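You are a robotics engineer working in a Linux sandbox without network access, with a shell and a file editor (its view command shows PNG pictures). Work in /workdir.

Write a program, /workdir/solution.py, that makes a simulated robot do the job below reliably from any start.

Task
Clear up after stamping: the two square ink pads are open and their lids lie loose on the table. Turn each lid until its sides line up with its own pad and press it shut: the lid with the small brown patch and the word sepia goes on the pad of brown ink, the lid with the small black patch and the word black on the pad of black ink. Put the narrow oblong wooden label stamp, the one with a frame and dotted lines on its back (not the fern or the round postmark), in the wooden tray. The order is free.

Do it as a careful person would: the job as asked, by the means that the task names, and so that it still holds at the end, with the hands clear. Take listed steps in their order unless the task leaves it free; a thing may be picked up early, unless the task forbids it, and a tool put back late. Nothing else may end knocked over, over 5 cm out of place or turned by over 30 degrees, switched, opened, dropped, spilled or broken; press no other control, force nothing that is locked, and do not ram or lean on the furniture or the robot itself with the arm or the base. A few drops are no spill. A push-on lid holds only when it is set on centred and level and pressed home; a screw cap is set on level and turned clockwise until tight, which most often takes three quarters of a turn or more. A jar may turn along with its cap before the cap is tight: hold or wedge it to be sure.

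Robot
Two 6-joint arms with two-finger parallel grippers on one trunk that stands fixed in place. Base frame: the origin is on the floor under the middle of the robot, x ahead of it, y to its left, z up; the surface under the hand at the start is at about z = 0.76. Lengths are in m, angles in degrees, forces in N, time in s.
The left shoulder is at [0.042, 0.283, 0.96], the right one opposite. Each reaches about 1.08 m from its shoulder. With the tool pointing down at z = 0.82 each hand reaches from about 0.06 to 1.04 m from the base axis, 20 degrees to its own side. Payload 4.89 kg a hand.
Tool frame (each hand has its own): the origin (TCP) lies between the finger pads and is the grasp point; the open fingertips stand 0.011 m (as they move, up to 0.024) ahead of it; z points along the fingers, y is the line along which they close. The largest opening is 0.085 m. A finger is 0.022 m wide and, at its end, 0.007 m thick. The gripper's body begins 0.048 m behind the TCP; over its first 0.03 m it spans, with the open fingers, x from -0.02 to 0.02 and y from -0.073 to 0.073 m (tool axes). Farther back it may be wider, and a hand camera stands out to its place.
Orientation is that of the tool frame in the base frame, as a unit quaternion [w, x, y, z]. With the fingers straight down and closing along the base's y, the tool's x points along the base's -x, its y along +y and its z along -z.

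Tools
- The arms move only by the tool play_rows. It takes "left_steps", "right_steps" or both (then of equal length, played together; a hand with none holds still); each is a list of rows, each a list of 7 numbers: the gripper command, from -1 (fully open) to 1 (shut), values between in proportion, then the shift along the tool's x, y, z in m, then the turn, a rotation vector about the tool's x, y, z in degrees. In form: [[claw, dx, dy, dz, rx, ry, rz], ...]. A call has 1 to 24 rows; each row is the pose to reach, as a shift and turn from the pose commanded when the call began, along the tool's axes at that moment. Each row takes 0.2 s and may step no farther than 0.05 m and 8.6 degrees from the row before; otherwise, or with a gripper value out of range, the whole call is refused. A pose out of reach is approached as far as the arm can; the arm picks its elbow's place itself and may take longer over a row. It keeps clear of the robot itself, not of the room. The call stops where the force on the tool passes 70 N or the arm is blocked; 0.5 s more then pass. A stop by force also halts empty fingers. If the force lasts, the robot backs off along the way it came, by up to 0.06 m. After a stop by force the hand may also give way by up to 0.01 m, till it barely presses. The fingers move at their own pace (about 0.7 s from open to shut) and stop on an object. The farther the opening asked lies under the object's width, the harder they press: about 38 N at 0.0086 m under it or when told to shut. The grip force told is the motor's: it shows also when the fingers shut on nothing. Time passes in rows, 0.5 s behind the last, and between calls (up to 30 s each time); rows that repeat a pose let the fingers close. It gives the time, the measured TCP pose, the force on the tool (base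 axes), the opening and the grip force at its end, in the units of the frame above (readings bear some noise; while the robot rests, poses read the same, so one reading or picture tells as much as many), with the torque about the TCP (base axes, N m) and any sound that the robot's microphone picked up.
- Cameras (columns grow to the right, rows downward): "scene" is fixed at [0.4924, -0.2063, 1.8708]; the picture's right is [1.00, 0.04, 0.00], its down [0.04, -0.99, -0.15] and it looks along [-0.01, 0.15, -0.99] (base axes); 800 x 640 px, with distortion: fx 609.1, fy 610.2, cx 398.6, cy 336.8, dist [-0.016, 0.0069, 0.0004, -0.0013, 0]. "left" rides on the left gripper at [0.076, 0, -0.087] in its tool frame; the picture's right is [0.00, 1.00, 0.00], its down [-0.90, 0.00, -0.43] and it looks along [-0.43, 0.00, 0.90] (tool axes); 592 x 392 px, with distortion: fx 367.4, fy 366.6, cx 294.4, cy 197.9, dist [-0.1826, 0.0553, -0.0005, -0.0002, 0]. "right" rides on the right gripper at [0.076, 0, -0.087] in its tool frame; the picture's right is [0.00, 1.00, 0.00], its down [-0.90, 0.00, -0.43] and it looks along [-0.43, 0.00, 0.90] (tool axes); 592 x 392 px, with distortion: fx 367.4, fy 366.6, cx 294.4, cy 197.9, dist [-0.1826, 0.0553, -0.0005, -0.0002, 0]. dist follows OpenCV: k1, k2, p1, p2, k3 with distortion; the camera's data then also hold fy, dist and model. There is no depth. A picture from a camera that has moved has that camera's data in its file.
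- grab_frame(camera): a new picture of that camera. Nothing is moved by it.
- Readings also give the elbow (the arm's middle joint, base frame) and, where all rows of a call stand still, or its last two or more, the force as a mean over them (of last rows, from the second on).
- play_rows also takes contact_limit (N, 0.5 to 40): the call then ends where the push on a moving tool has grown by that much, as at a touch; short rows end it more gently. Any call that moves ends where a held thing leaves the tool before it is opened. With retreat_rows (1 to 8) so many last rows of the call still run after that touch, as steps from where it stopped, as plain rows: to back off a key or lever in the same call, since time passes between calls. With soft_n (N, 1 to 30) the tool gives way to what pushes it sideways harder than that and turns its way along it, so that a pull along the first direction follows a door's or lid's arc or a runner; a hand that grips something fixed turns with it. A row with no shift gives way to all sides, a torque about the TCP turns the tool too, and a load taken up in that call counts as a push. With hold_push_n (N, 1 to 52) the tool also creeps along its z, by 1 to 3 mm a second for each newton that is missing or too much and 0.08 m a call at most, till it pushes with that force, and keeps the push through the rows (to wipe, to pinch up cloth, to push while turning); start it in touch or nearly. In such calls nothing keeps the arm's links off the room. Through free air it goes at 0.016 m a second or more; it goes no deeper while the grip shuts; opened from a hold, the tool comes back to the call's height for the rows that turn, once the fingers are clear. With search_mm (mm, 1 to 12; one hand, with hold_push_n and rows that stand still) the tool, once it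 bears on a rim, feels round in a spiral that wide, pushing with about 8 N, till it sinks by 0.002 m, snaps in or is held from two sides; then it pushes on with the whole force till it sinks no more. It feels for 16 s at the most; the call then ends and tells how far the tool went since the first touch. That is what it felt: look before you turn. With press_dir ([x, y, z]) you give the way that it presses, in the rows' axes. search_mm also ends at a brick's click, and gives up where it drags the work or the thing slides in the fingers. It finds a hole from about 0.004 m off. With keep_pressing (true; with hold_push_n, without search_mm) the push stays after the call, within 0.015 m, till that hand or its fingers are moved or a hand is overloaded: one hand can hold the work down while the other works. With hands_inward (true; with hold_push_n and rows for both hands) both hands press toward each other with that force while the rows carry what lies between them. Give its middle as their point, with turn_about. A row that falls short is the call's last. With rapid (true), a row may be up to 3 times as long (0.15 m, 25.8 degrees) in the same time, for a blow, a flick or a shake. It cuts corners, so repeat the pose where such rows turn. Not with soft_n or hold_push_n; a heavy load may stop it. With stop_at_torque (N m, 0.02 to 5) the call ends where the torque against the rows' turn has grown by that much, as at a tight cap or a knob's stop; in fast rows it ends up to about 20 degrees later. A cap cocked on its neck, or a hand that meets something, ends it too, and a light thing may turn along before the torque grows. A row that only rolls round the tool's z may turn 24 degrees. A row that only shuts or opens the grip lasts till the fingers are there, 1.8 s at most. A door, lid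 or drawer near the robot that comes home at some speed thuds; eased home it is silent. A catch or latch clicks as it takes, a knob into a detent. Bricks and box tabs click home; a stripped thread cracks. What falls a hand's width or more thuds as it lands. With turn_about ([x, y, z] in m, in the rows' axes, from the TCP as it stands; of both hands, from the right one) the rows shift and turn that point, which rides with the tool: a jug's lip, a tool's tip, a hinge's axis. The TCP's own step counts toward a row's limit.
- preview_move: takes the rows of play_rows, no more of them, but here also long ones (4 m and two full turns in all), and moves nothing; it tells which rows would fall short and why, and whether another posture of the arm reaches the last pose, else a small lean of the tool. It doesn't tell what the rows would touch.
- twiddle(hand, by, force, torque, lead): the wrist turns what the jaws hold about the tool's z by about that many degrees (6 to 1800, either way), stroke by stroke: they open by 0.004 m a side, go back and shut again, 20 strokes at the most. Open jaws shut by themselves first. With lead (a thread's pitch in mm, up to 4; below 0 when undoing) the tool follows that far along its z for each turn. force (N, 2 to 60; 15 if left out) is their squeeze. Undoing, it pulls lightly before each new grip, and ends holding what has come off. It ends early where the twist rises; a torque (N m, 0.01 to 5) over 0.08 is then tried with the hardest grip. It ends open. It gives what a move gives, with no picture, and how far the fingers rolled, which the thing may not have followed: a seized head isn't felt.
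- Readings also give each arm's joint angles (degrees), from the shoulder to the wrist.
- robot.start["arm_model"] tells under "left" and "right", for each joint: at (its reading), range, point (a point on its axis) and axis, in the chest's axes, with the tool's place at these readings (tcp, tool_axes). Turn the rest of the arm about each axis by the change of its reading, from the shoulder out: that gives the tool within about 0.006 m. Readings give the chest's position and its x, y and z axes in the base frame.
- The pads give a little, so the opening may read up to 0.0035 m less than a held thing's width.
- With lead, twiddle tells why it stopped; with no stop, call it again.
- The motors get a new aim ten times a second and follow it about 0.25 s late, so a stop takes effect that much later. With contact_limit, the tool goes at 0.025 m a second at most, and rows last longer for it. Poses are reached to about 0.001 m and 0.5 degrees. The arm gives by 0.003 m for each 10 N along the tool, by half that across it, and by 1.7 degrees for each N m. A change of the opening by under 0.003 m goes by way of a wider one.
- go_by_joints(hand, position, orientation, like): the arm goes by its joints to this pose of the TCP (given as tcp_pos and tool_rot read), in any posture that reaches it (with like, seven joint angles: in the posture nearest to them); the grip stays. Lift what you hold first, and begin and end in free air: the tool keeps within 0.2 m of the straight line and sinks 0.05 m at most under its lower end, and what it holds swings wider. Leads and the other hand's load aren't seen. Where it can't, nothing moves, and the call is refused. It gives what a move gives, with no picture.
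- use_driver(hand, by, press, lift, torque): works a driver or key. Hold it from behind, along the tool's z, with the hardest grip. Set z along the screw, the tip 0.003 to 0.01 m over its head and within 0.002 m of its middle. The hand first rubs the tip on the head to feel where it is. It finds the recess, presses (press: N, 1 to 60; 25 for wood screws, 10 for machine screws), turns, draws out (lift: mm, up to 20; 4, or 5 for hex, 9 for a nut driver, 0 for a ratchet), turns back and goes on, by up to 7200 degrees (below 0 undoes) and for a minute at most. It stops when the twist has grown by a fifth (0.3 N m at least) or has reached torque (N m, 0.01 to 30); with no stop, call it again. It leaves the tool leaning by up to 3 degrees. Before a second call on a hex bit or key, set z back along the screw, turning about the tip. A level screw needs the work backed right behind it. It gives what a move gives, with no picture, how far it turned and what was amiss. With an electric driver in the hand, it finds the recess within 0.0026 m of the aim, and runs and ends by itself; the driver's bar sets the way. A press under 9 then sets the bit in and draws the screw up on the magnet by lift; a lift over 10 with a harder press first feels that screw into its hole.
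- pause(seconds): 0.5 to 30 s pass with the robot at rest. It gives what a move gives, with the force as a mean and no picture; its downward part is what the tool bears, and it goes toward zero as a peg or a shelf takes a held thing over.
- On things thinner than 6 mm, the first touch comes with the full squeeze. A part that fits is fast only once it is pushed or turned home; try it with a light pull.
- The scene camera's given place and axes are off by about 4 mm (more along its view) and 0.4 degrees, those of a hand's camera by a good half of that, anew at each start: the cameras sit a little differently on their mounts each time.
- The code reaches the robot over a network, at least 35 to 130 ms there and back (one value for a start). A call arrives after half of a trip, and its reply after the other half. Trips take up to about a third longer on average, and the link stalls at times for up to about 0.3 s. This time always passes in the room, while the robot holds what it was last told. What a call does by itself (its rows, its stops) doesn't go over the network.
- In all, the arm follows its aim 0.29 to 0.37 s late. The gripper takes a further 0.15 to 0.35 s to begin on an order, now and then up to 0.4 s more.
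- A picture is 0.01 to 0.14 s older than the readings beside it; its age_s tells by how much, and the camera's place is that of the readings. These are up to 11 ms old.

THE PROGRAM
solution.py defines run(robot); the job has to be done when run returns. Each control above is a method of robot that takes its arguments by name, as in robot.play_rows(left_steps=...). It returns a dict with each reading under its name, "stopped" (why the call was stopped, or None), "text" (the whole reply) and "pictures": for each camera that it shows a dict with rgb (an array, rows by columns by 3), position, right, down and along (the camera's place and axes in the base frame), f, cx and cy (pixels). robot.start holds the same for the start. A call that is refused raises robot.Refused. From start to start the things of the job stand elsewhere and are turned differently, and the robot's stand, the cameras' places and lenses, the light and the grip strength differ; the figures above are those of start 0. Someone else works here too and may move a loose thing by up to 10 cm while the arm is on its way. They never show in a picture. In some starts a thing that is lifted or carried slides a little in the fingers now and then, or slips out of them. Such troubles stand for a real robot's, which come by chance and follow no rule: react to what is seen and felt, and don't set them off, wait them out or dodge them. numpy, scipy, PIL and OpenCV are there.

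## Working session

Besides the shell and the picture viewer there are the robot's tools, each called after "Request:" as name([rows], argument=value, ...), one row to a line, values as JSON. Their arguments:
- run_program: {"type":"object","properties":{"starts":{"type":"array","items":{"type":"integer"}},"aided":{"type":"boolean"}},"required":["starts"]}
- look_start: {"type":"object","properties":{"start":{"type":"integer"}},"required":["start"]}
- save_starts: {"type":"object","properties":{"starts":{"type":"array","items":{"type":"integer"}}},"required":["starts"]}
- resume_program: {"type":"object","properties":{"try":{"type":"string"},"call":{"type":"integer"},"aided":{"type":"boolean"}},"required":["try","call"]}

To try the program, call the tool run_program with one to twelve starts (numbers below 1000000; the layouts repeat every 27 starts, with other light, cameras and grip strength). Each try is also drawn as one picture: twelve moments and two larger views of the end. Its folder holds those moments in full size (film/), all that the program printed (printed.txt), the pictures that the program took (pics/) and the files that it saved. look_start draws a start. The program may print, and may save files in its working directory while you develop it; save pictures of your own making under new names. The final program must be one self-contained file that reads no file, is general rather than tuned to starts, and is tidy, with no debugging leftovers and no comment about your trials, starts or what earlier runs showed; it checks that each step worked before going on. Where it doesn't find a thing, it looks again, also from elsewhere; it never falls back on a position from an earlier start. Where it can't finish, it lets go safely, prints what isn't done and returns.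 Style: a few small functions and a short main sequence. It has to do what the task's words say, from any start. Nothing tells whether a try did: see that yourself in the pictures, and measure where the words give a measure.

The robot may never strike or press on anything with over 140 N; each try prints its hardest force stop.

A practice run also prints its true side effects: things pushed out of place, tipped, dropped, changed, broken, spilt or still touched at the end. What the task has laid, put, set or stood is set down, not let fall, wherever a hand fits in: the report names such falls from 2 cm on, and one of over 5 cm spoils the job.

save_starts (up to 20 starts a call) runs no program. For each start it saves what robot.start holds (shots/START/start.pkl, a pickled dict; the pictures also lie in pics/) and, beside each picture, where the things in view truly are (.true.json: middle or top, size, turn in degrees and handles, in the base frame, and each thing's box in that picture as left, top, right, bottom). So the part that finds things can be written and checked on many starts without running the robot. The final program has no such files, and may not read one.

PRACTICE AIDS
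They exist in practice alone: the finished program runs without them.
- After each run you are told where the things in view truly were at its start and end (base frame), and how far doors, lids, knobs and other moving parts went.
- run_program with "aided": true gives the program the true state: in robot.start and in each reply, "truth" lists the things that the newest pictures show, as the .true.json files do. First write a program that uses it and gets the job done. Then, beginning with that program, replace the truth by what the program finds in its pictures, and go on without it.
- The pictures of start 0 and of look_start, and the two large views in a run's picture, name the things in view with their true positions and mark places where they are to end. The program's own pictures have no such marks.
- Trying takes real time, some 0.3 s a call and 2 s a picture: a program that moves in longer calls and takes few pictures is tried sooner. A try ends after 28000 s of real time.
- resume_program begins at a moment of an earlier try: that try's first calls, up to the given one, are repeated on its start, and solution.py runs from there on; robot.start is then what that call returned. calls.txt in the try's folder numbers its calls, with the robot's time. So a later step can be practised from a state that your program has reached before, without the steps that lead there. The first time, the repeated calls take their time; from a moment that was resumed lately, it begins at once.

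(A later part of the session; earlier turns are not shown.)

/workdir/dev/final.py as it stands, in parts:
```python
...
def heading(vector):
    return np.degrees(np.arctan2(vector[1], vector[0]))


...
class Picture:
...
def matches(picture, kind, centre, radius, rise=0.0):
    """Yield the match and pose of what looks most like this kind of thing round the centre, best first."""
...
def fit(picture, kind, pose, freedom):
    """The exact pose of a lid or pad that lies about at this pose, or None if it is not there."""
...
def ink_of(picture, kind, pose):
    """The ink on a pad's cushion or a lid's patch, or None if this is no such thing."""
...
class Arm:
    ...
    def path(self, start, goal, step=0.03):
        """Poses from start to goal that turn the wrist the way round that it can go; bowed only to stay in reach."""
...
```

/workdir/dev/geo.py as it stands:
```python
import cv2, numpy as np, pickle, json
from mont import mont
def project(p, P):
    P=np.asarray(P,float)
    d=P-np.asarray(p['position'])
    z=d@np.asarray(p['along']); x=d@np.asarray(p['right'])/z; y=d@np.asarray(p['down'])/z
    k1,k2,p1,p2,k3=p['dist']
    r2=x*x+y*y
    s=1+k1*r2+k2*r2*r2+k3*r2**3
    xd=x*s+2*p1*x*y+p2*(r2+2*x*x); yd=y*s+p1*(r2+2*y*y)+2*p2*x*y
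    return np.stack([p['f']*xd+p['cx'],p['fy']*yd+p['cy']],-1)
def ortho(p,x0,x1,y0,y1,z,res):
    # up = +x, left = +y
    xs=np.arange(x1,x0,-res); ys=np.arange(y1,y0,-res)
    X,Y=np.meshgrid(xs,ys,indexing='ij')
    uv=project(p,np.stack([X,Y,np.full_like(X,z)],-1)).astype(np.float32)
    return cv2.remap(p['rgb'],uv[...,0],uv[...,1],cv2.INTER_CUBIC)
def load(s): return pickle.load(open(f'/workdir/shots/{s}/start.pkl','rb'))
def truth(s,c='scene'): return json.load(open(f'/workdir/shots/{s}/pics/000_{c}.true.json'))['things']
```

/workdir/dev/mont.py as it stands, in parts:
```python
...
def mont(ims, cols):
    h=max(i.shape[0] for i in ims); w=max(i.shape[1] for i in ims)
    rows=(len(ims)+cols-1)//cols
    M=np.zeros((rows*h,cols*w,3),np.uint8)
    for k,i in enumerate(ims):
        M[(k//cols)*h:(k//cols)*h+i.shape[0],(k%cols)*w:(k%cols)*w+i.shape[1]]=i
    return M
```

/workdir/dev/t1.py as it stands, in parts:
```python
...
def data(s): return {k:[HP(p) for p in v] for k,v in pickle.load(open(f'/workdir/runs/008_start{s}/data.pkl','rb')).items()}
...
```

Request:
run_program(starts=[133,134,135,136,137,138,139,140,141,142,157,158])

```text
start 133: the program ran to its end; ended at 397 s after 212 calls; force stops 0; side effects: none; picture: runs/022_start133/film.png
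truly, at the start (base frame, m): label rubber stamp middle [0.356, -0.054, 0.772], turned -172.0 degrees; paper tray top [0.304, -0.284, 0.764], turned 167.0 degrees; ink pad middle [0.892, 0.155, 0.769], turned -64.0 degrees; ink pad middle [0.898, 0.038, 0.769], turned -85.0 degrees; ink pad lid middle [0.56, 0.15, 0.768], turned -55.0 degrees; music paper slip middle [0.585, -0.14, 0.763]; heat tool power key middle [0.648, -0.33, 0.805], slid to -0.0 (shut 0.0, open 0.002); felt pen middle [0.602, -0.056, 0.77], turned 87.0 degrees; ink pad lid middle [0.4, 0.12, 0.766], turned -125.0 degrees; heat tool middle [0.656, -0.33, 0.782], turned 180.0 degrees; mechanical pencil middle [0.649, -0.045, 0.768], turned -5.0 degrees; pen cap middle [0.666, -0.06, 0.768], turned 87.0 degrees; dotted paper strip middle [0.669, 0.291, 0.763]; scoring stylus middle [0.676, 0.081, 0.767], turned -167.0 degrees; bone folder middle [0.614, 0.015, 0.765], turned -155.0 degrees; wooden tray middle [0.304, -0.284, 0.771], turned 167.0 degrees
truly, at the end (base frame, m): label rubber stamp middle [0.304, -0.281, 0.776], turned -105.0 degrees; paper tray top [0.304, -0.284, 0.764], turned 167.0 degrees; ink pad middle [0.893, 0.155, 0.769], turned -64.0 degrees; ink pad middle [0.899, 0.038, 0.769], turned -85.0 degrees; mug middle [0.6, -0.51, 0.807], turned 110.0 degrees; punch lever middle [0.569, 0.78, 0.834], turned to -0.0 degrees (shut 0.0, open 17.0); heat tool power key middle [0.648, -0.33, 0.805], slid to -0.0 (shut 0.0, open 0.002); floral pocket blank middle [0.6, 0.635, 0.762]; wooden tray middle [0.304, -0.284, 0.771], turned 167.0 degrees; heat tool middle [0.656, -0.33, 0.782], turned 180.0 degrees; lever tag punch middle [0.595, 0.78, 0.788], turned -90.0 degrees
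truly, parts that move: heat tool power key slides from 0 (shut) to 2 (open) mm: -0 at the start, -0 to -0 on the way, -0 at the end; punch lever turns from 0 (shut) to 17 (open) degrees: -0 at the start, -0 to -0 on the way, -0 at the end

start 134: the program ran to its end; ended at 1079 s after 469 calls; force stops 0; side effects: none; picture: runs/022_start134/film.png
truly, at the start (base frame, m): label rubber stamp middle [0.386, -0.076, 0.772], turned 116.0 degrees; paper tray top [0.338, -0.325, 0.764], turned 62.0 degrees; ink pad middle [0.919, 0.218, 0.769], turned -92.0 degrees; ink pad middle [0.886, 0.11, 0.769], turned 7.0 degrees; dotted paper strip middle [0.669, 0.341, 0.763]; catalogue page middle [0.741, 0.349, 0.763]; heat tool power key middle [0.648, -0.28, 0.805], slid to -0.0 (shut 0.0, open 0.002); ink pad lid middle [0.56, 0.2, 0.768], turned -55.0 degrees; heat tool middle [0.656, -0.28, 0.782], turned 180.0 degrees; music paper slip middle [0.585, -0.09, 0.763]; scoring stylus middle [0.676, 0.131, 0.767], turned -167.0 degrees; glue stopper pin middle [0.787, 0.183, 0.771], turned -102.0 degrees; felt pen middle [0.602, -0.006, 0.77], turned 87.0 degrees; wooden tray middle [0.338, -0.325, 0.771], turned 62.0 degrees; mug middle [0.6, -0.46, 0.807], turned 110.0 degrees; pen cap middle [0.666, -0.01, 0.768], turned 87.0 degrees
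truly, at the end (base frame, m): label rubber stamp middle [0.339, -0.328, 0.776], turned 63.0 degrees; paper tray top [0.338, -0.325, 0.764], turned 62.0 degrees; ink pad middle [0.92, 0.216, 0.769], turned -92.0 degrees; ink pad middle [0.886, 0.11, 0.769], turned 7.0 degrees; mug middle [0.6, -0.46, 0.807], turned 110.0 degrees; wooden tray middle [0.338, -0.325, 0.771], turned 62.0 degrees; heat tool power key middle [0.648, -0.28, 0.805], slid to -0.0 (shut 0.0, open 0.002); floral pocket blank middle [0.6, 0.685, 0.762]; heat tool middle [0.656, -0.28, 0.782], turned 180.0 degrees
truly, parts that move: heat tool power key slides from 0 (shut) to 2 (open) mm: -0 at the start, -0 to -0 on the way, -0 at the end; binder clip jaw turns from 0 (shut) to 30 (open) degrees: -0 at the start, -0 to -0 on the way, -0 at the end
Not done: shutting the pad of brown ink (the lid was not found).

start 135: the program ran to its end; ended at 342 s after 178 calls; force stops 0; side effects: none; picture: runs/022_start135/film.png
truly, at the start (base frame, m): label rubber stamp middle [0.332, -0.13, 0.772], turned 1.0 degrees; paper tray top [0.355, -0.319, 0.764], turned -142.0 degrees; ink pad middle [0.919, 0.118, 0.769], turned -92.0 degrees; ink pad middle [0.875, 0.013, 0.769], turned 98.0 degrees; heat tool power key middle [0.648, -0.38, 0.805], slid to -0.0 (shut 0.0, open 0.002); heat tool middle [0.656, -0.38, 0.782], turned 180.0 degrees; music paper slip middle [0.585, -0.19, 0.763]; wooden tray middle [0.355, -0.319, 0.771], turned -142.0 degrees; felt pen middle [0.602, -0.106, 0.77], turned 87.0 degrees; mug middle [0.6, -0.56, 0.807], turned 110.0 degrees; pen cap middle [0.666, -0.11, 0.768], turned 87.0 degrees; ink pad lid middle [0.56, 0.1,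 0.768], turned -55.0 degrees; mechanical pencil middle [0.648, -0.095, 0.768], turned -5.0 degrees; dotted paper strip middle [0.669, 0.241, 0.763]; ink pad lid middle [0.4, 0.07, 0.766], turned -125.0 degrees; bone folder middle [0.614, -0.035, 0.765], turned -155.0 degrees
truly, at the end (base frame, m): label rubber stamp middle [0.362, -0.324, 0.776], turned 36.0 degrees; paper tray top [0.355, -0.319, 0.764], turned -142.0 degrees; ink pad middle [0.919, 0.117, 0.769], turned -92.0 degrees; ink pad middle [0.875, 0.013, 0.769], turned 98.0 degrees; punch lever middle [0.569, 0.73, 0.834], turned to -0.0 degrees (shut 0.0, open 17.0); heat tool power key middle [0.648, -0.38, 0.805], slid to -0.0 (shut 0.0, open 0.002); wooden tray middle [0.355, -0.319, 0.771], turned -142.0 degrees; mug middle [0.6, -0.56, 0.807], turned 110.0 degrees; heat tool middle [0.656, -0.38, 0.782], turned 180.0 degrees; floral pocket blank middle [0.6, 0.585, 0.762]; lever tag punch middle [0.595, 0.73, 0.788], turned -90.0 degrees; music paper slip middle [0.585, -0.19, 0.763]
truly, parts that move: heat tool power key slides from 0 (shut) to 2 (open) mm: -0 at the start, -0 to -0 on the way, -0 at the end; punch lever turns from 0 (shut) to 17 (open) degrees: -0 at the start, -0 to -0 on the way, -0 at the end

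start 136: the program ran to its end; ended at 414 s after 221 calls; force stops 0; side effects: none; picture: runs/022_start136/film.png
truly, at the start (base frame, m): label rubber stamp middle [0.387, -0.074, 0.772], turned -138.0 degrees; paper tray top [0.347, -0.371, 0.764], turned -25.0 degrees; ink pad middle [0.881, 0.093, 0.769], turned -84.0 degrees; ink pad middle [0.898, -0.012, 0.769], turned -85.0 degrees; music paper slip middle [0.585, -0.19, 0.763]; felt pen middle [0.602, -0.106, 0.77], turned 87.0 degrees; mechanical pencil middle [0.648, -0.095, 0.768], turned -5.0 degrees; pen cap middle [0.666, -0.11, 0.768], turned 87.0 degrees; heat tool power key middle [0.648, -0.38, 0.805], slid to -0.0 (shut 0.0, open 0.002); bone folder middle [0.614, -0.035, 0.765], turned -155.0 degrees; ink pad lid middle [0.56, 0.1, 0.768], turned -55.0 degrees; heat tool middle [0.656, -0.38, 0.782], turned 180.0 degrees; wooden tray middle [0.347, -0.371, 0.771], turned -25.0 degrees; dotted paper strip middle [0.669, 0.241, 0.763]; ink pad lid middle [0.4, 0.07, 0.766], turned -125.0 degrees; clear ballpoint pen middle [0.773, -0.098, 0.766], turned 15.0 degrees
truly, at the end (base frame, m): label rubber stamp middle [0.348, -0.372, 0.776], turned -114.0 degrees; paper tray top [0.347, -0.371, 0.764], turned -25.0 degrees; ink pad middle [0.881, 0.091, 0.769], turned -84.0 degrees; ink pad middle [0.899, -0.012, 0.769], turned -85.0 degrees; wooden tray middle [0.347, -0.371, 0.771], turned -25.0 degrees; heat tool power key middle [0.648, -0.38, 0.805], slid to -0.0 (shut 0.0, open 0.002); mug middle [0.6, -0.56, 0.807], turned 110.0 degrees; floral pocket blank middle [0.6, 0.585, 0.762]; heat tool middle [0.656, -0.38, 0.782], turned 180.0 degrees; music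 paper slip middle [0.585, -0.19, 0.763]
truly, parts that move: heat tool power key slides from 0 (shut) to 2 (open) mm: -0 at the start, -0 to -0 on the way, -0 at the end

start 137: the program ran to its end; ended at 381 s after 210 calls; force stops 0; side effects: none; picture: runs/022_start137/film.png
truly, at the start (base frame, m): label rubber stamp middle [0.352, -0.026, 0.772], turned -71.0 degrees; paper tray top [0.333, -0.478, 0.764], turned 17.0 degrees; ink pad middle [0.851, 0.14, 0.769], turned -8.0 degrees; ink pad middle [0.823, 0.032, 0.769], turned -177.0 degrees; heat tool power key middle [0.598, -0.33, 0.805], slid to -0.0 (shut 0.0, open 0.002); heat tool middle [0.606, -0.33, 0.782], turned 180.0 degrees; ink pad lid middle [0.51, 0.15, 0.768], turned -55.0 degrees; music paper slip middle [0.535, -0.14, 0.763]; mug middle [0.55, -0.51, 0.807], turned 110.0 degrees; scoring stylus middle [0.626, 0.081, 0.767], turned -167.0 degrees; dotted paper strip middle [0.619, 0.291, 0.763]; bone folder middle [0.564, 0.015, 0.765], turned -155.0 degrees; felt pen middle [0.552, -0.056, 0.77], turned 87.0 degrees; ink pad lid middle [0.35, 0.12, 0.766], turned -125.0 degrees; pen cap middle [0.616, -0.06, 0.768], turned 87.0 degrees; catalogue page middle [0.691, 0.299, 0.763]
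truly, at the end (base frame, m): label rubber stamp middle [0.333, -0.483, 0.776], turned 108.0 degrees; paper tray top [0.333, -0.478, 0.764], turned 17.0 degrees; ink pad middle [0.852, 0.139, 0.769], turned -9.0 degrees; ink pad middle [0.823, 0.032, 0.769], turned -177.0 degrees; mug middle [0.55, -0.51, 0.807], turned 110.0 degrees; heat tool power key middle [0.598, -0.33, 0.805], slid to -0.0 (shut 0.0, open 0.002); punch lever middle [0.519, 0.78, 0.834], turned to -0.0 degrees (shut 0.0, open 17.0); wooden tray middle [0.333, -0.478, 0.771], turned 17.0 degrees; floral pocket blank middle [0.55, 0.635, 0.762]; heat tool middle [0.606, -0.33, 0.782], turned 180.0 degrees; lever tag punch middle [0.545, 0.78, 0.788], turned -90.0 degrees; kraft tag middle [0.69, 0.625, 0.763]; music paper slip middle [0.535, -0.14, 0.763]
truly, parts that move: heat tool power key slides from 0 (shut) to 2 (open) mm: -0 at the start, -0 to -0 on the way, -0 at the end; punch lever turns from 0 (shut) to 17 (open) degrees: -0 at the start, -0 to -0 on the way, -0 at the end

start 138: the program ran to its end; ended at 493 s after 256 calls; force stops 0; side effects: none; picture: runs/022_start138/film.png
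truly, at the start (base frame, m): label rubber stamp middle [0.354, -0.018, 0.772], turned 138.0 degrees; paper tray top [0.352, -0.359, 0.764], turned 50.0 degrees; ink pad middle [0.919, 0.168, 0.769], turned -92.0 degrees; ink pad middle [0.889, 0.062, 0.769], turned 80.0 degrees; heat tool power key middle [0.648, -0.33, 0.805], slid to -0.0 (shut 0.0, open 0.002); heat tool middle [0.656, -0.33, 0.782], turned 180.0 degrees; music paper slip middle [0.585, -0.14, 0.763]; dotted paper strip middle [0.669, 0.291, 0.763]; felt pen middle [0.602, -0.056, 0.77], turned 87.0 degrees; ink pad lid middle [0.56, 0.15, 0.768], turned -55.0 degrees; mug middle [0.6, -0.51, 0.807], turned 110.0 degrees; catalogue page middle [0.741, 0.299, 0.763]; pen cap middle [0.666, -0.06, 0.768], turned 87.0 degrees; wooden tray middle [0.352, -0.359, 0.771], turned 50.0 degrees; mechanical pencil middle [0.649, -0.045, 0.768], turned -5.0 degrees; bone folder middle [0.614, 0.015, 0.765], turned -155.0 degrees
truly, at the end (base frame, m): label rubber stamp middle [0.348, -0.353, 0.776], turned -39.0 degrees; paper tray top [0.352, -0.359, 0.764], turned 50.0 degrees; ink pad middle [0.919, 0.168, 0.769], turned -91.0 degrees; ink pad middle [0.888, 0.061, 0.769], turned 80.0 degrees; mug middle [0.6, -0.51, 0.807], turned 110.0 degrees; wooden tray middle [0.352, -0.359, 0.771], turned 50.0 degrees; heat tool power key middle [0.648, -0.33, 0.805], slid to -0.0 (shut 0.0, open 0.002); heat tool middle [0.656, -0.33, 0.782], turned 180.0 degrees
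truly, parts that move: heat tool power key slides from 0 (shut) to 2 (open) mm: -0 at the start, -0 to -0 on the way, -0 at the end

start 139: the program ran to its end; ended at 408 s after 215 calls; force stops 0; side effects: none; picture: runs/022_start139/film.png
truly, at the start (base frame, m): label rubber stamp middle [0.344, -0.106, 0.772], turned -136.0 degrees; paper tray top [0.326, -0.465, 0.764], turned -55.0 degrees; ink pad middle [0.854, 0.166, 0.769], turned -114.0 degrees; ink pad middle [0.867, 0.045, 0.769], turned 32.0 degrees; heat tool power key middle [0.598, -0.33, 0.805], slid to -0.0 (shut 0.0, open 0.002); heat tool middle [0.606, -0.33, 0.782], turned 180.0 degrees; ink pad lid middle [0.51, 0.15, 0.768], turned -55.0 degrees; music paper slip middle [0.535, -0.14, 0.763]; dotted paper strip middle [0.619, 0.291, 0.763]; scoring stylus middle [0.626, 0.081, 0.767], turned -167.0 degrees; bone folder middle [0.564, 0.015, 0.765], turned -155.0 degrees; ink pad lid middle [0.35, 0.12, 0.766], turned -125.0 degrees; pen cap middle [0.616, -0.06, 0.768], turned 87.0 degrees; felt pen middle [0.552, -0.056, 0.77], turned 87.0 degrees; catalogue page middle [0.691, 0.299, 0.763]; mechanical pencil middle [0.599, -0.045, 0.768], turned -5.0 degrees
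truly, at the end (base frame, m): label rubber stamp middle [0.326, -0.468, 0.776], turned -144.0 degrees; paper tray top [0.326, -0.465, 0.764], turned -55.0 degrees; ink pad middle [0.854, 0.165, 0.769], turned -114.0 degrees; ink pad middle [0.868, 0.044, 0.769], turned 32.0 degrees; mug middle [0.55, -0.51, 0.807], turned 110.0 degrees; heat tool power key middle [0.598, -0.33, 0.805], slid to -0.0 (shut 0.0, open 0.002); punch lever middle [0.519, 0.78, 0.834], turned to -0.0 degrees (shut 0.0, open 17.0); wooden tray middle [0.326, -0.465, 0.771], turned -55.0 degrees; floral pocket blank middle [0.55, 0.635, 0.762]; heat tool middle [0.606, -0.33, 0.782], turned 180.0 degrees; lever tag punch middle [0.545, 0.78, 0.788], turned -90.0 degrees; kraft tag middle [0.69, 0.625, 0.763]; music paper slip middle [0.535, -0.14, 0.763]
truly, parts that move: heat tool power key slides from 0 (shut) to 2 (open) mm: -0 at the start, -0 to -0 on the way, -0 at the end; punch lever turns from 0 (shut) to 17 (open) degrees: -0 at the start, -0 to -0 on the way, -0 at the end

start 140: the program ran to its end; ended at 338 s after 180 calls; force stops 0; side effects: none; picture: runs/022_start140/film.png
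truly, at the start (base frame, m): label rubber stamp middle [0.422, -0.098, 0.774], turned -42.0 degrees; paper tray top [0.307, -0.37, 0.764], turned -26.0 degrees; ink pad middle [0.869, 0.118, 0.769], turned -92.0 degrees; ink pad middle [0.861, -0.013, 0.769], turned -103.0 degrees; dotted paper strip middle [0.619, 0.241, 0.763]; catalogue page middle [0.69, 0.249, 0.763]; heat tool power key middle [0.598, -0.38, 0.805], slid to -0.0 (shut 0.0, open 0.002); music paper slip middle [0.535, -0.19, 0.763]; heat tool middle [0.606, -0.38, 0.782], turned 180.0 degrees; ink pad lid middle [0.51, 0.1, 0.768], turned -55.0 degrees; felt pen middle [0.552, -0.106, 0.77], turned 87.0 degrees; glue stopper pin middle [0.737, 0.083, 0.771], turned -102.0 degrees; scoring stylus middle [0.626, 0.031, 0.767], turned -167.0 degrees; pen cap middle [0.616, -0.11, 0.768], turned 87.0 degrees; mechanical pencil middle [0.599, -0.094, 0.768], turned -5.0 degrees; wooden tray middle [0.307, -0.37, 0.771], turned -26.0 degrees
truly, at the end (base frame, m): label rubber stamp middle [0.331, -0.324, 0.776], turned -117.0 degrees; paper tray top [0.307, -0.37, 0.764], turned -26.0 degrees; ink pad middle [0.868, 0.117, 0.769], turned -92.0 degrees; ink pad middle [0.862, -0.012, 0.769], turned -104.0 degrees; heat tool power key middle [0.598, -0.38, 0.805], slid to -0.0 (shut 0.0, open 0.002); mug middle [0.55, -0.56, 0.807], turned 110.0 degrees; heat tool middle [0.606, -0.38, 0.782], turned 180.0 degrees; floral pocket blank middle [0.55, 0.585, 0.762]; wooden tray middle [0.307, -0.37, 0.771], turned -26.0 degrees; lever tag punch middle [0.545, 0.73, 0.788], turned -90.0 degrees; music paper slip middle [0.535, -0.19, 0.763]; kraft tag middle [0.69, 0.575, 0.763]
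truly, parts that move: heat tool power key slides from 0 (shut) to 2 (open) mm: -0 at the start, -0 to -0 on the way, -0 at the end

start 141: the program ran to its end; ended at 423 s after 218 calls; force stops 0; side effects: none; picture: runs/022_start141/film.png
truly, at the start (base frame, m): label rubber stamp middle [0.295, 0.053, 0.772], turned -56.0 degrees; paper tray top [0.374, -0.161, 0.765], turned 149.0 degrees; ink pad middle [0.919, 0.118, 0.769], turned -92.0 degrees; ink pad middle [0.932, -0.005, 0.769], turned -169.0 degrees; heat tool power key middle [0.648, -0.38, 0.805], slid to -0.0 (shut 0.0, open 0.002); heat tool middle [0.656, -0.38, 0.782], turned 180.0 degrees; dotted paper strip middle [0.669, 0.241, 0.763]; catalogue page middle [0.741, 0.249, 0.763]; music paper slip middle [0.585, -0.19, 0.763]; pen cap middle [0.666, -0.11, 0.768], turned 87.0 degrees; floral pocket blank middle [0.6, 0.585, 0.762]; ink pad lid middle [0.56, 0.1, 0.768], turned -55.0 degrees; rose patterned paper middle [0.791, -0.132, 0.763]; mechanical pencil middle [0.648, -0.095, 0.768], turned -5.0 degrees; mug middle [0.6, -0.56, 0.807], turned 110.0 degrees; felt pen middle [0.602, -0.106, 0.77], turned 87.0 degrees
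truly, at the end (base frame, m): label rubber stamp middle [0.374, -0.166, 0.778], turned -120.0 degrees; paper tray top [0.374, -0.161, 0.765], turned 149.0 degrees; ink pad middle [0.919, 0.117, 0.769], turned -91.0 degrees; ink pad middle [0.932, -0.005, 0.769], turned -169.0 degrees; punch lever middle [0.569, 0.73, 0.834], turned to -0.0 degrees (shut 0.0, open 17.0); heat tool power key middle [0.648, -0.38, 0.805], slid to -0.0 (shut 0.0, open 0.002); mug middle [0.6, -0.56, 0.807], turned 110.0 degrees; floral pocket blank middle [0.6, 0.585, 0.762]; heat tool middle [0.656, -0.38, 0.782], turned 180.0 degrees; lever tag punch middle [0.595, 0.73, 0.788], turned -90.0 degrees; wooden tray middle [0.374, -0.161, 0.772], turned 149.0 degrees; music paper slip middle [0.585, -0.19, 0.763]
truly, parts that move: heat tool power key slides from 0 (shut) to 2 (open) mm: -0 at the start, -0 to -0 on the way, -0 at the end; punch lever turns from 0 (shut) to 17 (open) degrees: -0 at the start, -0 to -0 on the way, -0 at the end

start 142: the program ran to its end; ended at 353 s after 185 calls; force stops 0; side effects: none; picture: runs/022_start142/film.png
truly, at the start (base frame, m): label rubber stamp middle [0.341, 0.068, 0.772], turned 7.0 degrees; paper tray top [0.366, -0.296, 0.764], turned -105.0 degrees; ink pad middle [0.912, 0.188, 0.769], turned -173.0 degrees; ink pad middle [0.898, 0.088, 0.769], turned -85.0 degrees; heat tool power key middle [0.648, -0.28, 0.805], slid to -0.0 (shut 0.0, open 0.002); heat tool middle [0.656, -0.28, 0.782], turned 180.0 degrees; dotted paper strip middle [0.669, 0.341, 0.763]; music paper slip middle [0.585, -0.09, 0.763]; catalogue page middle [0.741, 0.349, 0.763]; pen cap middle [0.666, -0.01, 0.768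], turned 87.0 degrees; ink pad lid middle [0.56, 0.2, 0.768], turned -55.0 degrees; felt pen middle [0.602, -0.006, 0.77], turned 87.0 degrees; mechanical pencil middle [0.649, 0.005, 0.768], turned -5.0 degrees; rose patterned paper middle [0.791, -0.032, 0.763]; clear ballpoint pen middle [0.773, 0.002, 0.766], turned 15.0 degrees; glue bottle middle [0.8, 0.057, 0.845], turned -90.0 degrees
truly, at the end (base frame, m): label rubber stamp middle [0.373, -0.297, 0.776], turned 75.0 degrees; paper tray top [0.366, -0.296, 0.764], turned -105.0 degrees; ink pad middle [0.913, 0.188, 0.769], turned -173.0 degrees; ink pad middle [0.897, 0.089, 0.769], turned -85.0 degrees; mug middle [0.6, -0.46, 0.807], turned 110.0 degrees; wooden tray middle [0.366, -0.296, 0.771], turned -105.0 degrees; heat tool power key middle [0.648, -0.28, 0.805], slid to -0.0 (shut 0.0, open 0.002); floral pocket blank middle [0.6, 0.685, 0.762]; heat tool middle [0.656, -0.28, 0.782], turned 180.0 degrees
truly, parts that move: heat tool power key slides from 0 (shut) to 2 (open) mm: -0 at the start, -0 to -0 on the way, -0 at the end

start 157: the program ran to its end; ended at 402 s after 215 calls; force stops 0; side effects: none; picture: runs/022_start157/film.png
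truly, at the start (base frame, m): label rubber stamp middle [0.4, -0.078, 0.772], turned -82.0 degrees; paper tray top [0.343, -0.449, 0.764], turned -92.0 degrees; ink pad middle [0.84, 0.166, 0.769], turned -121.0 degrees; ink pad middle [0.834, 0.034, 0.769], turned -179.0 degrees; catalogue page middle [0.691, 0.299, 0.763]; heat tool power key middle [0.598, -0.33, 0.805], slid to -0.0 (shut 0.0, open 0.002); dotted paper strip middle [0.619, 0.291, 0.763]; kraft trade card middle [0.854, 0.267, 0.763]; heat tool middle [0.606, -0.33, 0.782], turned 180.0 degrees; glue stopper pin middle [0.737, 0.133, 0.771], turned -102.0 degrees; paper hinge middle [0.89, 0.4, 0.763]; binder clip jaw middle [0.848, 0.478, 0.772], turned to -0.0 degrees (shut 0.0, open 30.0); eraser middle [0.94, 0.31, 0.768], turned -65.0 degrees; binder clip middle [0.853, 0.481, 0.768], turned -152.0 degrees; music paper slip middle [0.535, -0.14, 0.763]; fern rubber stamp middle [0.95, 0.2, 0.774], turned -82.0 degrees
truly, at the end (base frame, m): label rubber stamp middle [0.345, -0.453, 0.776], turned 177.0 degrees; paper tray top [0.343, -0.449, 0.764], turned -92.0 degrees; ink pad middle [0.84, 0.166, 0.769], turned -121.0 degrees; ink pad middle [0.834, 0.034, 0.769], turned -179.0 degrees; mug middle [0.55, -0.51, 0.807], turned 110.0 degrees; heat tool power key middle [0.598, -0.33, 0.805], slid to -0.0 (shut 0.0, open 0.002); wooden tray middle [0.343, -0.449, 0.771], turned -92.0 degrees; floral pocket blank middle [0.55, 0.635, 0.762]; heat tool middle [0.606, -0.33, 0.782], turned 180.0 degrees; kraft tag middle [0.69, 0.625, 0.763]; music paper slip middle [0.535, -0.14, 0.763]
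truly, parts that move: heat tool power key slides from 0 (shut) to 2 (open) mm: -0 at the start, -0 to -0 on the way, -0 at the end; binder clip jaw turns from 0 (shut) to 30 (open) degrees: -0 at the start, -0 to -0 on the way, -0 at the end

start 158: the program ran to its end; ended at 366 s after 187 calls; force stops 0; side effects: none; picture: runs/022_start158/film.png
truly, at the start (base frame, m): label rubber stamp middle [0.355, 0.001, 0.772], turned 2.0 degrees; paper tray top [0.362, -0.343, 0.764], turned 18.0 degrees; ink pad middle [0.919, 0.168, 0.769], turned -92.0 degrees; ink pad middle [0.893, 0.046, 0.769], turned 121.0 degrees; dotted paper strip middle [0.669, 0.291, 0.763]; catalogue page middle [0.741, 0.299, 0.763]; ink pad lid middle [0.56, 0.15, 0.768], turned -55.0 degrees; music paper slip middle [0.585, -0.14, 0.763]; felt pen middle [0.602, -0.056, 0.77], turned 87.0 degrees; scoring stylus middle [0.676, 0.081, 0.767], turned -167.0 degrees; mechanical pencil middle [0.649, -0.045, 0.768], turned -5.0 degrees; pen cap middle [0.666, -0.06, 0.768], turned 87.0 degrees; heat tool power key middle [0.648, -0.33, 0.805], slid to -0.0 (shut 0.0, open 0.002); glue stopper pin middle [0.787, 0.133, 0.771], turned -102.0 degrees; bone folder middle [0.614, 0.015, 0.765], turned -155.0 degrees; heat tool middle [0.656, -0.33, 0.782], turned 180.0 degrees
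truly, at the end (base frame, m): label rubber stamp middle [0.364, -0.342, 0.776], turned 108.0 degrees; paper tray top [0.362, -0.343, 0.764], turned 18.0 degrees; ink pad middle [0.92, 0.168, 0.769], turned -91.0 degrees; ink pad middle [0.892, 0.046, 0.769], turned 121.0 degrees; mug middle [0.6, -0.51, 0.807], turned 110.0 degrees; wooden tray middle [0.362, -0.343, 0.771], turned 18.0 degrees; punch lever middle [0.569, 0.78, 0.834], turned to -0.0 degrees (shut 0.0, open 17.0); heat tool power key middle [0.648, -0.33, 0.805], slid to -0.0 (shut 0.0, open 0.002); floral pocket blank middle [0.6, 0.635, 0.762]; heat tool middle [0.656, -0.33, 0.782], turned 180.0 degrees; lever tag punch middle [0.595, 0.78, 0.788], turned -90.0 degrees
truly, parts that move: heat tool power key slides from 0 (shut) to 2 (open) mm: -0 at the start, -0 to -0 on the way, -0 at the end; punch lever turns from 0 (shut) to 17 (open) degrees: -0 at the start, -0 to -0 on the way, -0 at the end
```

```bash
cd /workdir; for s in 133 134 135 136 137 138 139 140 141 142 157 158; do d=runs/022_start$s; echo "$s: snaps $(grep -ci snap $d/log.txt) left-tool $(grep -c 'left the tool' $d/log.txt) thud $(grep -ci thud $d/log.txt) printed: $(cat $d/printed.txt | head -3)"; done; ls runs/022_start134; head -c 1500 runs/022_start134/calls.txt; echo; head -c 2500 runs/022_start134/log.txt
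```

```text
133: snaps  left-tool  thud  printed: 
134: snaps  left-tool  thud  printed: Not done: shutting the pad of brown ink (the lid was not found).
135: snaps  left-tool  thud  printed: 
136: snaps  left-tool  thud  printed: 
137: snaps  left-tool  thud  printed: 
138: snaps  left-tool  thud  printed: 
139: snaps  left-tool  thud  printed: 
140: snaps  left-tool  thud  printed: 
141: snaps  left-tool  thud  printed: 
142: snaps  left-tool  thud  printed: 
157: snaps  left-tool  thud  printed: 
158: snaps  left-tool  thud  printed: 
calls.txt
film
film.png
pics
printed.txt
solution.py
1 1.2 s play_rows
2 3.8 s play_rows
3 6.5 s play_rows
4 7.6 s play_rows
5 9.1 s play_rows
6 11.7 s play_rows
7 11.7 s grab_frame
8 15.3 s play_rows
9 15.3 s grab_frame
10 16.3 s grab_frame
11 22.2 s play_rows
12 22.3 s grab_frame
13 28.1 s play_rows
14 28.2 s grab_frame
15 29.5 s play_rows
16 29.6 s grab_frame
17 31.1 s play_rows
18 31.2 s grab_frame
19 32.5 s play_rows
20 32.6 s grab_frame
21 34.1 s play_rows
22 34.2 s grab_frame
23 35.7 s play_rows
24 35.8 s grab_frame
25 37.3 s play_rows
26 37.3 s grab_frame
27 38.9 s play_rows
28 38.9 s grab_frame
29 55.4 s play_rows
30 56.9 s play_rows
31 59.0 s play_rows
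32 59.1 s grab_frame
33 63.0 s play_rows
34 66.3 s play_rows
35 68.0 s play_rows
36 69.4 s play_rows
37 70.5 s play_rows
38 73.3 s play_rows
39 74.4 s play_rows
40 77.1 s play_rows
41 78.7 s play_rows
42 80.0 s play_rows
43 82.1 s play_rows
44 83.8 s play_rows
45 85.4 s play_rows
46 85.5 s grab_frame
47 87.6 s play_rows
48 87.7 s grab_frame
49 92.4 s play_rows
50 94.9 s play_rows
51 96.7 s play_rows
52 96.7 s grab_frame
53 104.1 s play_rows
54 104.1 s grab_frame
55 108.4 s play_rows
56 108.5 s grab_frame
57 111.1 s play_rows
58 111.2 s grab_frame
59 114.1 s play_rows
60 114.1 s grab_frame
61 118.6 s play_rows
62 118.6 s grab_frame
63 121.9 s play_rows
64 122.0 s grab_frame
65 126.5 s play_rows
66 126.5 s grab_frame
67 129.4 s play_rows
68 129.4 s grab_frame
69 132.1 s play_rows
70 132.1 s grab_frame
71 135.3 s play_rows
72 135.4 s grab_frame
73 137.1 s grab_frame
74 142grep: runs/022_start133/log.txt: No such file or directory
grep: runs/022_start133/log.txt: No such file or directory
grep: runs/022_start133/log.txt: No such file or directory
grep: runs/022_start134/log.txt: No such file or directory
grep: runs/022_start134/log.txt: No such file or directory
grep: runs/022_start134/log.txt: No such file or directory
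grep: runs/022_start135/log.txt: No such file or directory
grep: runs/022_start135/log.txt: No such file or directory
grep: runs/022_start135/log.txt: No such file or directory
grep: runs/022_start136/log.txt: No such file or directory
grep: runs/022_start136/log.txt: No such file or directory
grep: runs/022_start136/log.txt: No such file or directory
grep: runs/022_start137/log.txt: No such file or directory
grep: runs/022_start137/log.txt: No such file or directory
grep: runs/022_start137/log.txt: No such file or directory
grep: runs/022_start138/log.txt: No such file or directory
grep: runs/022_start138/log.txt: No such file or directory
grep: runs/022_start138/log.txt: No such file or directory
grep: runs/022_start139/log.txt: No such file or directory
grep: runs/022_start139/log.txt: No such file or directory
grep: runs/022_start139/log.txt: No such file or directory
grep: runs/022_start140/log.txt: No such file or directory
grep: runs/022_start140/log.txt: No such file or directory
grep: runs/022_start140/log.txt: No such file or directory
grep: runs/022_start141/log.txt: No such file or directory
grep: runs/022_start141/log.txt: No such file or directory
grep: runs/022_start141/log.txt: No such file or directory
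grep: runs/022_start142/log.txt: No such file or directory
grep: runs/022_start142/log.txt: No such file or directory
grep: runs/022_start142/log.txt: No such file or directory
grep: runs/022_start157/log.txt: No such file or directory
grep: runs/022_start157/log.txt: No such file or directory
grep: runs/022_start157/log.txt: No such file or directory
grep: runs/022_start158/log.txt: No such file or directory
grep: runs/022_start158/log.txt: No such file or directory
grep: runs/022_start158/log.txt: No such file or directory
head: cannot open 'runs/022_start134/log.txt' for reading: No such file or directory
```

View /workdir/runs/022_start134/film.png

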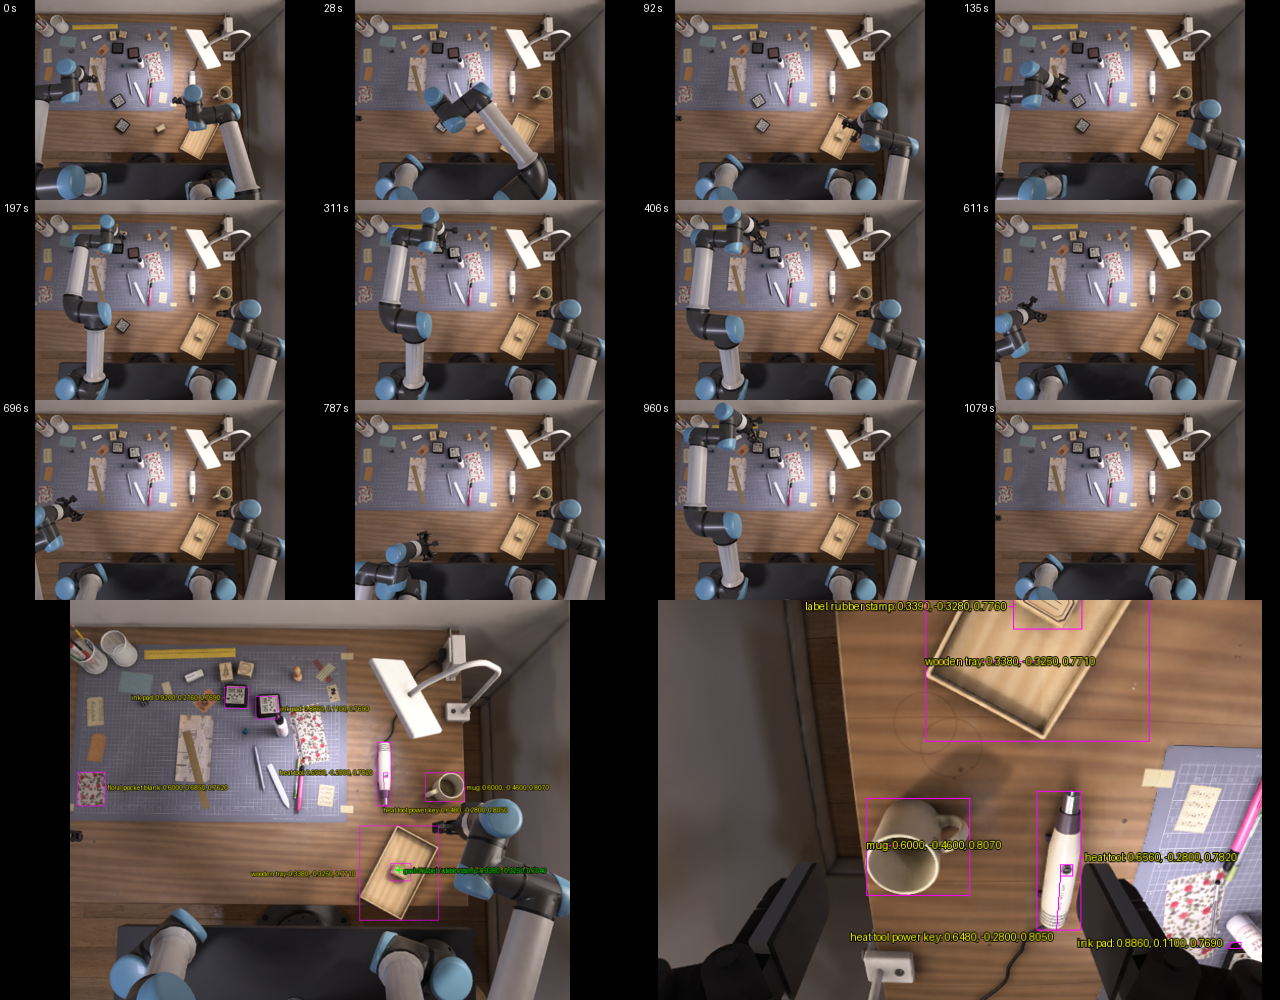

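```bash
cd /workdir; d=runs/022_start134; sed -n 150,215p $d/calls.txt | tr '\n' ';'; echo; ls $d/pics | grep png | tr '\n' ' ' | head -c 3000; echo; cat $d/pics/$(ls $d/pics | grep json | sed -n 60p); cat dev/det.py | head -40; cat dev/mont.py
```

```text
150 279.3 s play_rows;151 280.4 s play_rows;152 282.5 s play_rows;153 282.6 s grab_frame;154 283.8 s play_rows;155 287.1 s play_rows;156 288.7 s play_rows;157 294.3 s play_rows;158 295.6 s play_rows;159 301.1 s play_rows;160 303.7 s play_rows;161 305.2 s play_rows;162 306.2 s play_rows;163 307.3 s play_rows;164 309.1 s play_rows;165 310.6 s play_rows;166 312.4 s play_rows;167 312.4 s grab_frame;168 314.0 s grab_frame;169 318.4 s play_rows;170 318.5 s grab_frame;171 321.5 s play_rows;172 321.5 s grab_frame;173 329.1 s play_rows;174 329.2 s grab_frame;175 333.8 s play_rows;176 333.8 s grab_frame;177 337.7 s play_rows;178 337.8 s grab_frame;179 341.9 s play_rows;180 342.0 s grab_frame;181 347.6 s play_rows;182 347.7 s grab_frame;183 351.6 s play_rows;184 351.8 s grab_frame;185 357.3 s play_rows;186 357.3 s grab_frame;187 360.9 s play_rows;188 360.9 s grab_frame;189 366.4 s play_rows;190 366.4 s grab_frame;191 372.8 s play_rows;192 372.9 s grab_frame;193 379.8 s play_rows;194 379.8 s grab_frame;195 386.1 s play_rows;196 386.1 s grab_frame;197 393.3 s play_rows;198 393.3 s grab_frame;199 399.9 s play_rows;200 400.1 s grab_frame;201 404.4 s play_rows;202 404.4 s grab_frame;203 406.1 s grab_frame;204 410.6 s play_rows;205 410.6 s grab_frame;206 413.9 s play_rows;207 413.9 s grab_frame;208 418.9 s play_rows;209 419.0 s grab_frame;210 423.1 s play_rows;211 423.1 s grab_frame;212 426.6 s play_rows;213 426.7 s grab_frame;214 430.7 s play_rows;215 430.7 s grab_frame;
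000_left.png 000_right.png 000_scene.png 009_scene.png 011_right.png 012_scene.png 015_right.png 018_right.png 020_right.png 022_right.png 024_right.png 027_right.png 029_right.png 031_right.png 033_right.png 038_right.png 057_right.png 059_right.png 064_scene.png 067_left.png 069_left.png 072_left.png 074_left.png 077_left.png 079_left.png 082_left.png 084_left.png 086_left.png 089_left.png 090_scene.png 092_left.png 095_left.png 097_left.png 099_left.png 101_left.png 103_left.png 105_left.png 108_left.png 110_left.png 112_left.png 118_left.png 129_left.png 132_left.png 141_left.png 142_scene.png 144_left.png 145_scene.png 147_left.png 151_left.png 153_left.png 155_left.png 157_left.png 159_left.png 161_left.png 164_left.png 166_left.png 168_left.png 170_left.png 172_left.png 174_left.png 179_left.png 195_left.png 196_scene.png 198_left.png 200_left.png 202_left.png 205_left.png 207_left.png 209_left.png 211_left.png 214_left.png 216_left.png 218_left.png 220_left.png 223_left.png 225_left.png 227_left.png 230_left.png 232_left.png 234_left.png 235_scene.png 237_left.png 239_left.png 241_left.png 243_left.png 245_left.png 248_left.png 250_left.png 252_left.png 254_left.png 256_left.png 259_left.png 261_left.png 263_left.png 265_left.png 268_left.png 270_left.png 272_left.png 273_scene.png 275_left.png 277_left.png 279_left.png 281_left.png 283_left.png 285_left.png 288_left.png 290_left.png 292_left.png 294_left.png 296_left.png 299_left.png 301_left.png 303_left.png 305_left.png 307_left.png 308_scene.png 310_left.png 312_left.png 314_left.png 316_left.png 318_left.png 320_left.png 322_left.png 325_left.png 327_left.png 329_left.png 331_left.png 333_left.png 335_left.png 338_left.png 340_left.png 342_left.png 343_scene.png 345_left.png 347_left.png 349_left.png 351_left.png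 353_left.png 355_left.png 357_left.png 360_left.png 362_left.png 364_left.png 366_left.png 368_left.png 370_left.png 372_left.png 375_left.png 377_left.png 378_scene.png 380_left.png 382_left.png 384_left.png 386_left.png 388_left.png 390_left.png 392_left.png 394_left.png 396_left.png 399_left.png 401_left.png 403_left.png 405_left.png 407_left.png 409_left.png 411_left.png 412_scene.png 414_left.png 416_left.png 418_left.png 420_left.png 422_left.png 424_left.png 426_left.png 428_left.png 430_left.png 433_left.png 435_left.png 437_left.png 439_left.png 441_left.png 443_left.png 445_left.png 446_scene.png 448_left.png 450_left.png 452_left.png 454_left.png 456_left.png 458_left.png 460_left.png 462_left.png 464_left.png 466_left.png 469_left.png 471_left.png 473_left.png 475_left.png 477_left.png 479_left.png 480_scene.png 482_left.png 484_left.png 486_left.png 488_left.png 490_left.png 492_left.png 494_left.png 496_left.png 498_left.png 500_left.png 502_left.png 505_left.png 507_left.png 509_left.png 511_left.png 
{"position": [0.8886, 0.0665, 1.2194], "right": [0.4963, -0.8681, -0.0037], "down": [-0.8655, -0.4944, -0.0804], "along": [0.068, 0.0431, -0.9967], "f": 367.4, "cx": 294.4, "cy": 197.9, "fy": 366.6, "dist": [-0.1826, 0.0553, -0.0005, -0.0002, 0], "model": "radial", "age_s": 0.08}import numpy as np, cv2, time
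from geo import load, truth, mont, pickle
from scipy.spatial.transform import Rotation as Rot
np.set_printoptions(precision=3, suppress=True, linewidth=170)
TABLE=0.76
def V(p):
    p=dict(p)
    if 'o' not in p: p['o']=np.asarray(p['position']); p['C']=np.array([p['right'],p['down'],p['along']]).T
    return p
def project(p,P):
    d=(np.asarray(P,float)-p['o'])@p['C']
    z=np.maximum(d[...,2],1e-6); x=np.clip(d[...,0]/z,-2,2); y=np.clip(d[...,1]/z,-2,2)
    k1,k2,p1,p2,k3=p['dist']; r2=x*x+y*y; s=1+k1*r2+k2*r2*r2+k3*r2**3
    return np.stack([p['f']*(x*s+2*p1*x*y+p2*(r2+2*x*x))+p['cx'],p['fy']*(y*s+p1*(r2+2*y*y)+2*p2*x*y)+p['cy']],-1)
def grid(c,half,res,yaw=0):
    n=int(half/res); u=np.arange(-n,n+1)*res
    X,Y=np.meshgrid(u,u); a=np.radians(yaw)
    return np.dstack([c[0]+X*np.cos(a)-Y*np.sin(a),c[1]+X*np.sin(a)+Y*np.cos(a),np.full_like(X,c[2])])
def sample(p,P):
    uv=project(p,P).astype(np.float32)
    return cv2.remap(p['rgb'].astype(np.float32),uv[...,0],uv[...,1],cv2.INTER_LINEAR,borderMode=cv2.BORDER_REPLICATE)
def box(x,y,hx,hy,cx=0,cy=0): return (abs(x-cx)<hx)&(abs(y-cy)<hy)
def paint(kind,x,y):
    if kind=='lid':
        t=np.full(x.shape,0.55); t[box(x,y,37,37)]=0.1; t[box(x,y,31,31)]=0.85; t[box(x,y,7,24,13.5)]=0.55; t[box(x,y,6,25,-3)]=0.65
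        return t,box(x,y,41,41)
    if kind=='pad':
        t=np.full(x.shape,0.65); t[box(x,y,37,37)]=0.1; t[box(x,y,29,29)]=0.3
        return t,box(x,y,44,44)
    if kind=='stamp':
        t=np.full(x.shape,0.55); t[box(x,y,28,17)]=0.9
        for hx,hy,cut,w in ((25,14.3,34.3,0.7),(20.6,11.7,27.6,0.4)):
            t[abs(np.maximum(np.maximum(abs(x)-hx,abs(y)-hy),(abs(x)+abs(y)-cut)*0.707))<w]=0.25
        t[box(x,abs(y),14.5,0.3,0,3.2)]=0.4
        return t,box(x,y,32,21)
    if kind=='tray':
        t=np.full(x.shape,0.45); t[box(x,y,130,75)]=0.95; t[box(x,y,125,70)]=0.6; t[box(x,y,115,60)]=0.8
        return t,box(x,y,142,87)&~box(x,y,105,50)
KIND={'lid':(0.0125,0.06,360),'pad':(0.012,0.064,90),'stamp':(0.025,0.04,180),'tray':(0.03,0.17,180)}
def template(kind,res,yaw,blur):
import cv2, numpy as np, sys
def mont(ims, cols):
    h=max(i.shape[0] for i in ims); w=max(i.shape[1] for i in ims)
    rows=(len(ims)+cols-1)//cols
    M=np.zeros((rows*h,cols*w,3),np.uint8)
    for k,i in enumerate(ims):
        M[(k//cols)*h:(k//cols)*h+i.shape[0],(k%cols)*w:(k%cols)*w+i.shape[1]]=i
    return M
```

```bash
cd /workdir; cat > dev/fp.py <<'EOF'
"""helpers for runs of the final build (pictures only)"""
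import sys, json, glob, numpy as np, cv2
sys.path.insert(0,'/workdir/dev')
import final as S
from mont import mont
np.set_printoptions(precision=4,suppress=True,linewidth=170)
def pic(path):
    d=json.load(open(path.replace('.png','.json'))); d['rgb']=cv2.imread(path)[...,::-1].copy()
    return S.Picture(d)
EOF
cat > dev/t30.py <<'EOF'
from fp import *
d='/workdir/runs/022_start134/pics/'
ims=[]
for n in (174,179,195,198,200,234):
    p=pic(d+'%03d_left.png'%n); im=p.data['rgb'][...,::-1].copy(); cv2.putText(im,str(n),(5,20),0,0.6,(0,255,255),2); ims.append(im)
    print(n,p.camera.pos,p.camera.axes[:,2])
    if n>=195:
      for k,(m,pose) in zip(range(3),S.matches(p,S.LID,np.array([0.886,0.11,0]),0.25)):
        f1=S.fit(p,S.LID,pose,S.SLIDE_AND_RISE); f2=S.fit(p,S.LID,pose,S.FREE)
        f=f1 or f2
        print('   ',round(m,3),pose.pos,round(S.heading(pose.axes[:,0])),f1 and f1.pos,f2 and f2.pos, f and S.ink_of(p,S.LID,f))
cv2.imwrite('/workdir/dev/m0.png',mont(ims,3))
EOF
cd dev; python t30.py
```

```text
174 [0.8886 0.0665 1.2194] [ 0.068   0.0431 -0.9967]
179 [0.4335 0.2142 0.9118] [-0.1986 -0.2809 -0.939 ]
195 [0.889  0.0971 1.1605] [-0.0237  0.0904 -0.9957]
    0.751 [0.9248 0.2136 0.7715] 0 [0.9233 0.2098 0.7853] [0.9233 0.2098 0.7856] black
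    0.606 [0.8897 0.0952 0.7715] 96 [0.8898 0.0952 0.787 ] [0.8898 0.0949 0.7887] black
    0.405 [0.7269 0.11   0.7715] 102 None None None
198 [0.884  0.0923 1.1599] [-0.0232  0.0903 -0.9957]
    0.743 [0.9248 0.2136 0.7715] 0 [0.9232 0.21   0.785 ] [0.9231 0.2098 0.7855] black
    0.593 [0.8897 0.0952 0.7715] 96 [0.8897 0.0953 0.7874] [0.8898 0.095  0.7882] black
    0.4 [0.6733 0.0619 0.7715] -66 None None None
200 [0.9229 0.2078 1.1607] [-0.0495  0.0865 -0.9951]
    0.755 [0.9248 0.2117 0.7715] 0 [0.9239 0.2113 0.7856] [0.9239 0.2113 0.7856] black
    0.588 [0.8897 0.0934 0.7715] 96 None [0.8903 0.096  0.7879] black
    0.42 [0.6733 0.0638 0.7715] -66 None None None
234 [0.8933 0.0974 1.162 ] [-0.0246  0.0853 -0.9961]
    0.755 [0.9248 0.2136 0.7715] 0 [0.9234 0.2098 0.7854] [0.9234 0.2097 0.7856] black
    0.604 [0.8897 0.0952 0.7715] 96 [0.8899 0.0951 0.787 ] [0.8899 0.0949 0.7885] black
    0.401 [0.6733 0.0619 0.7715] -156 None None None
```

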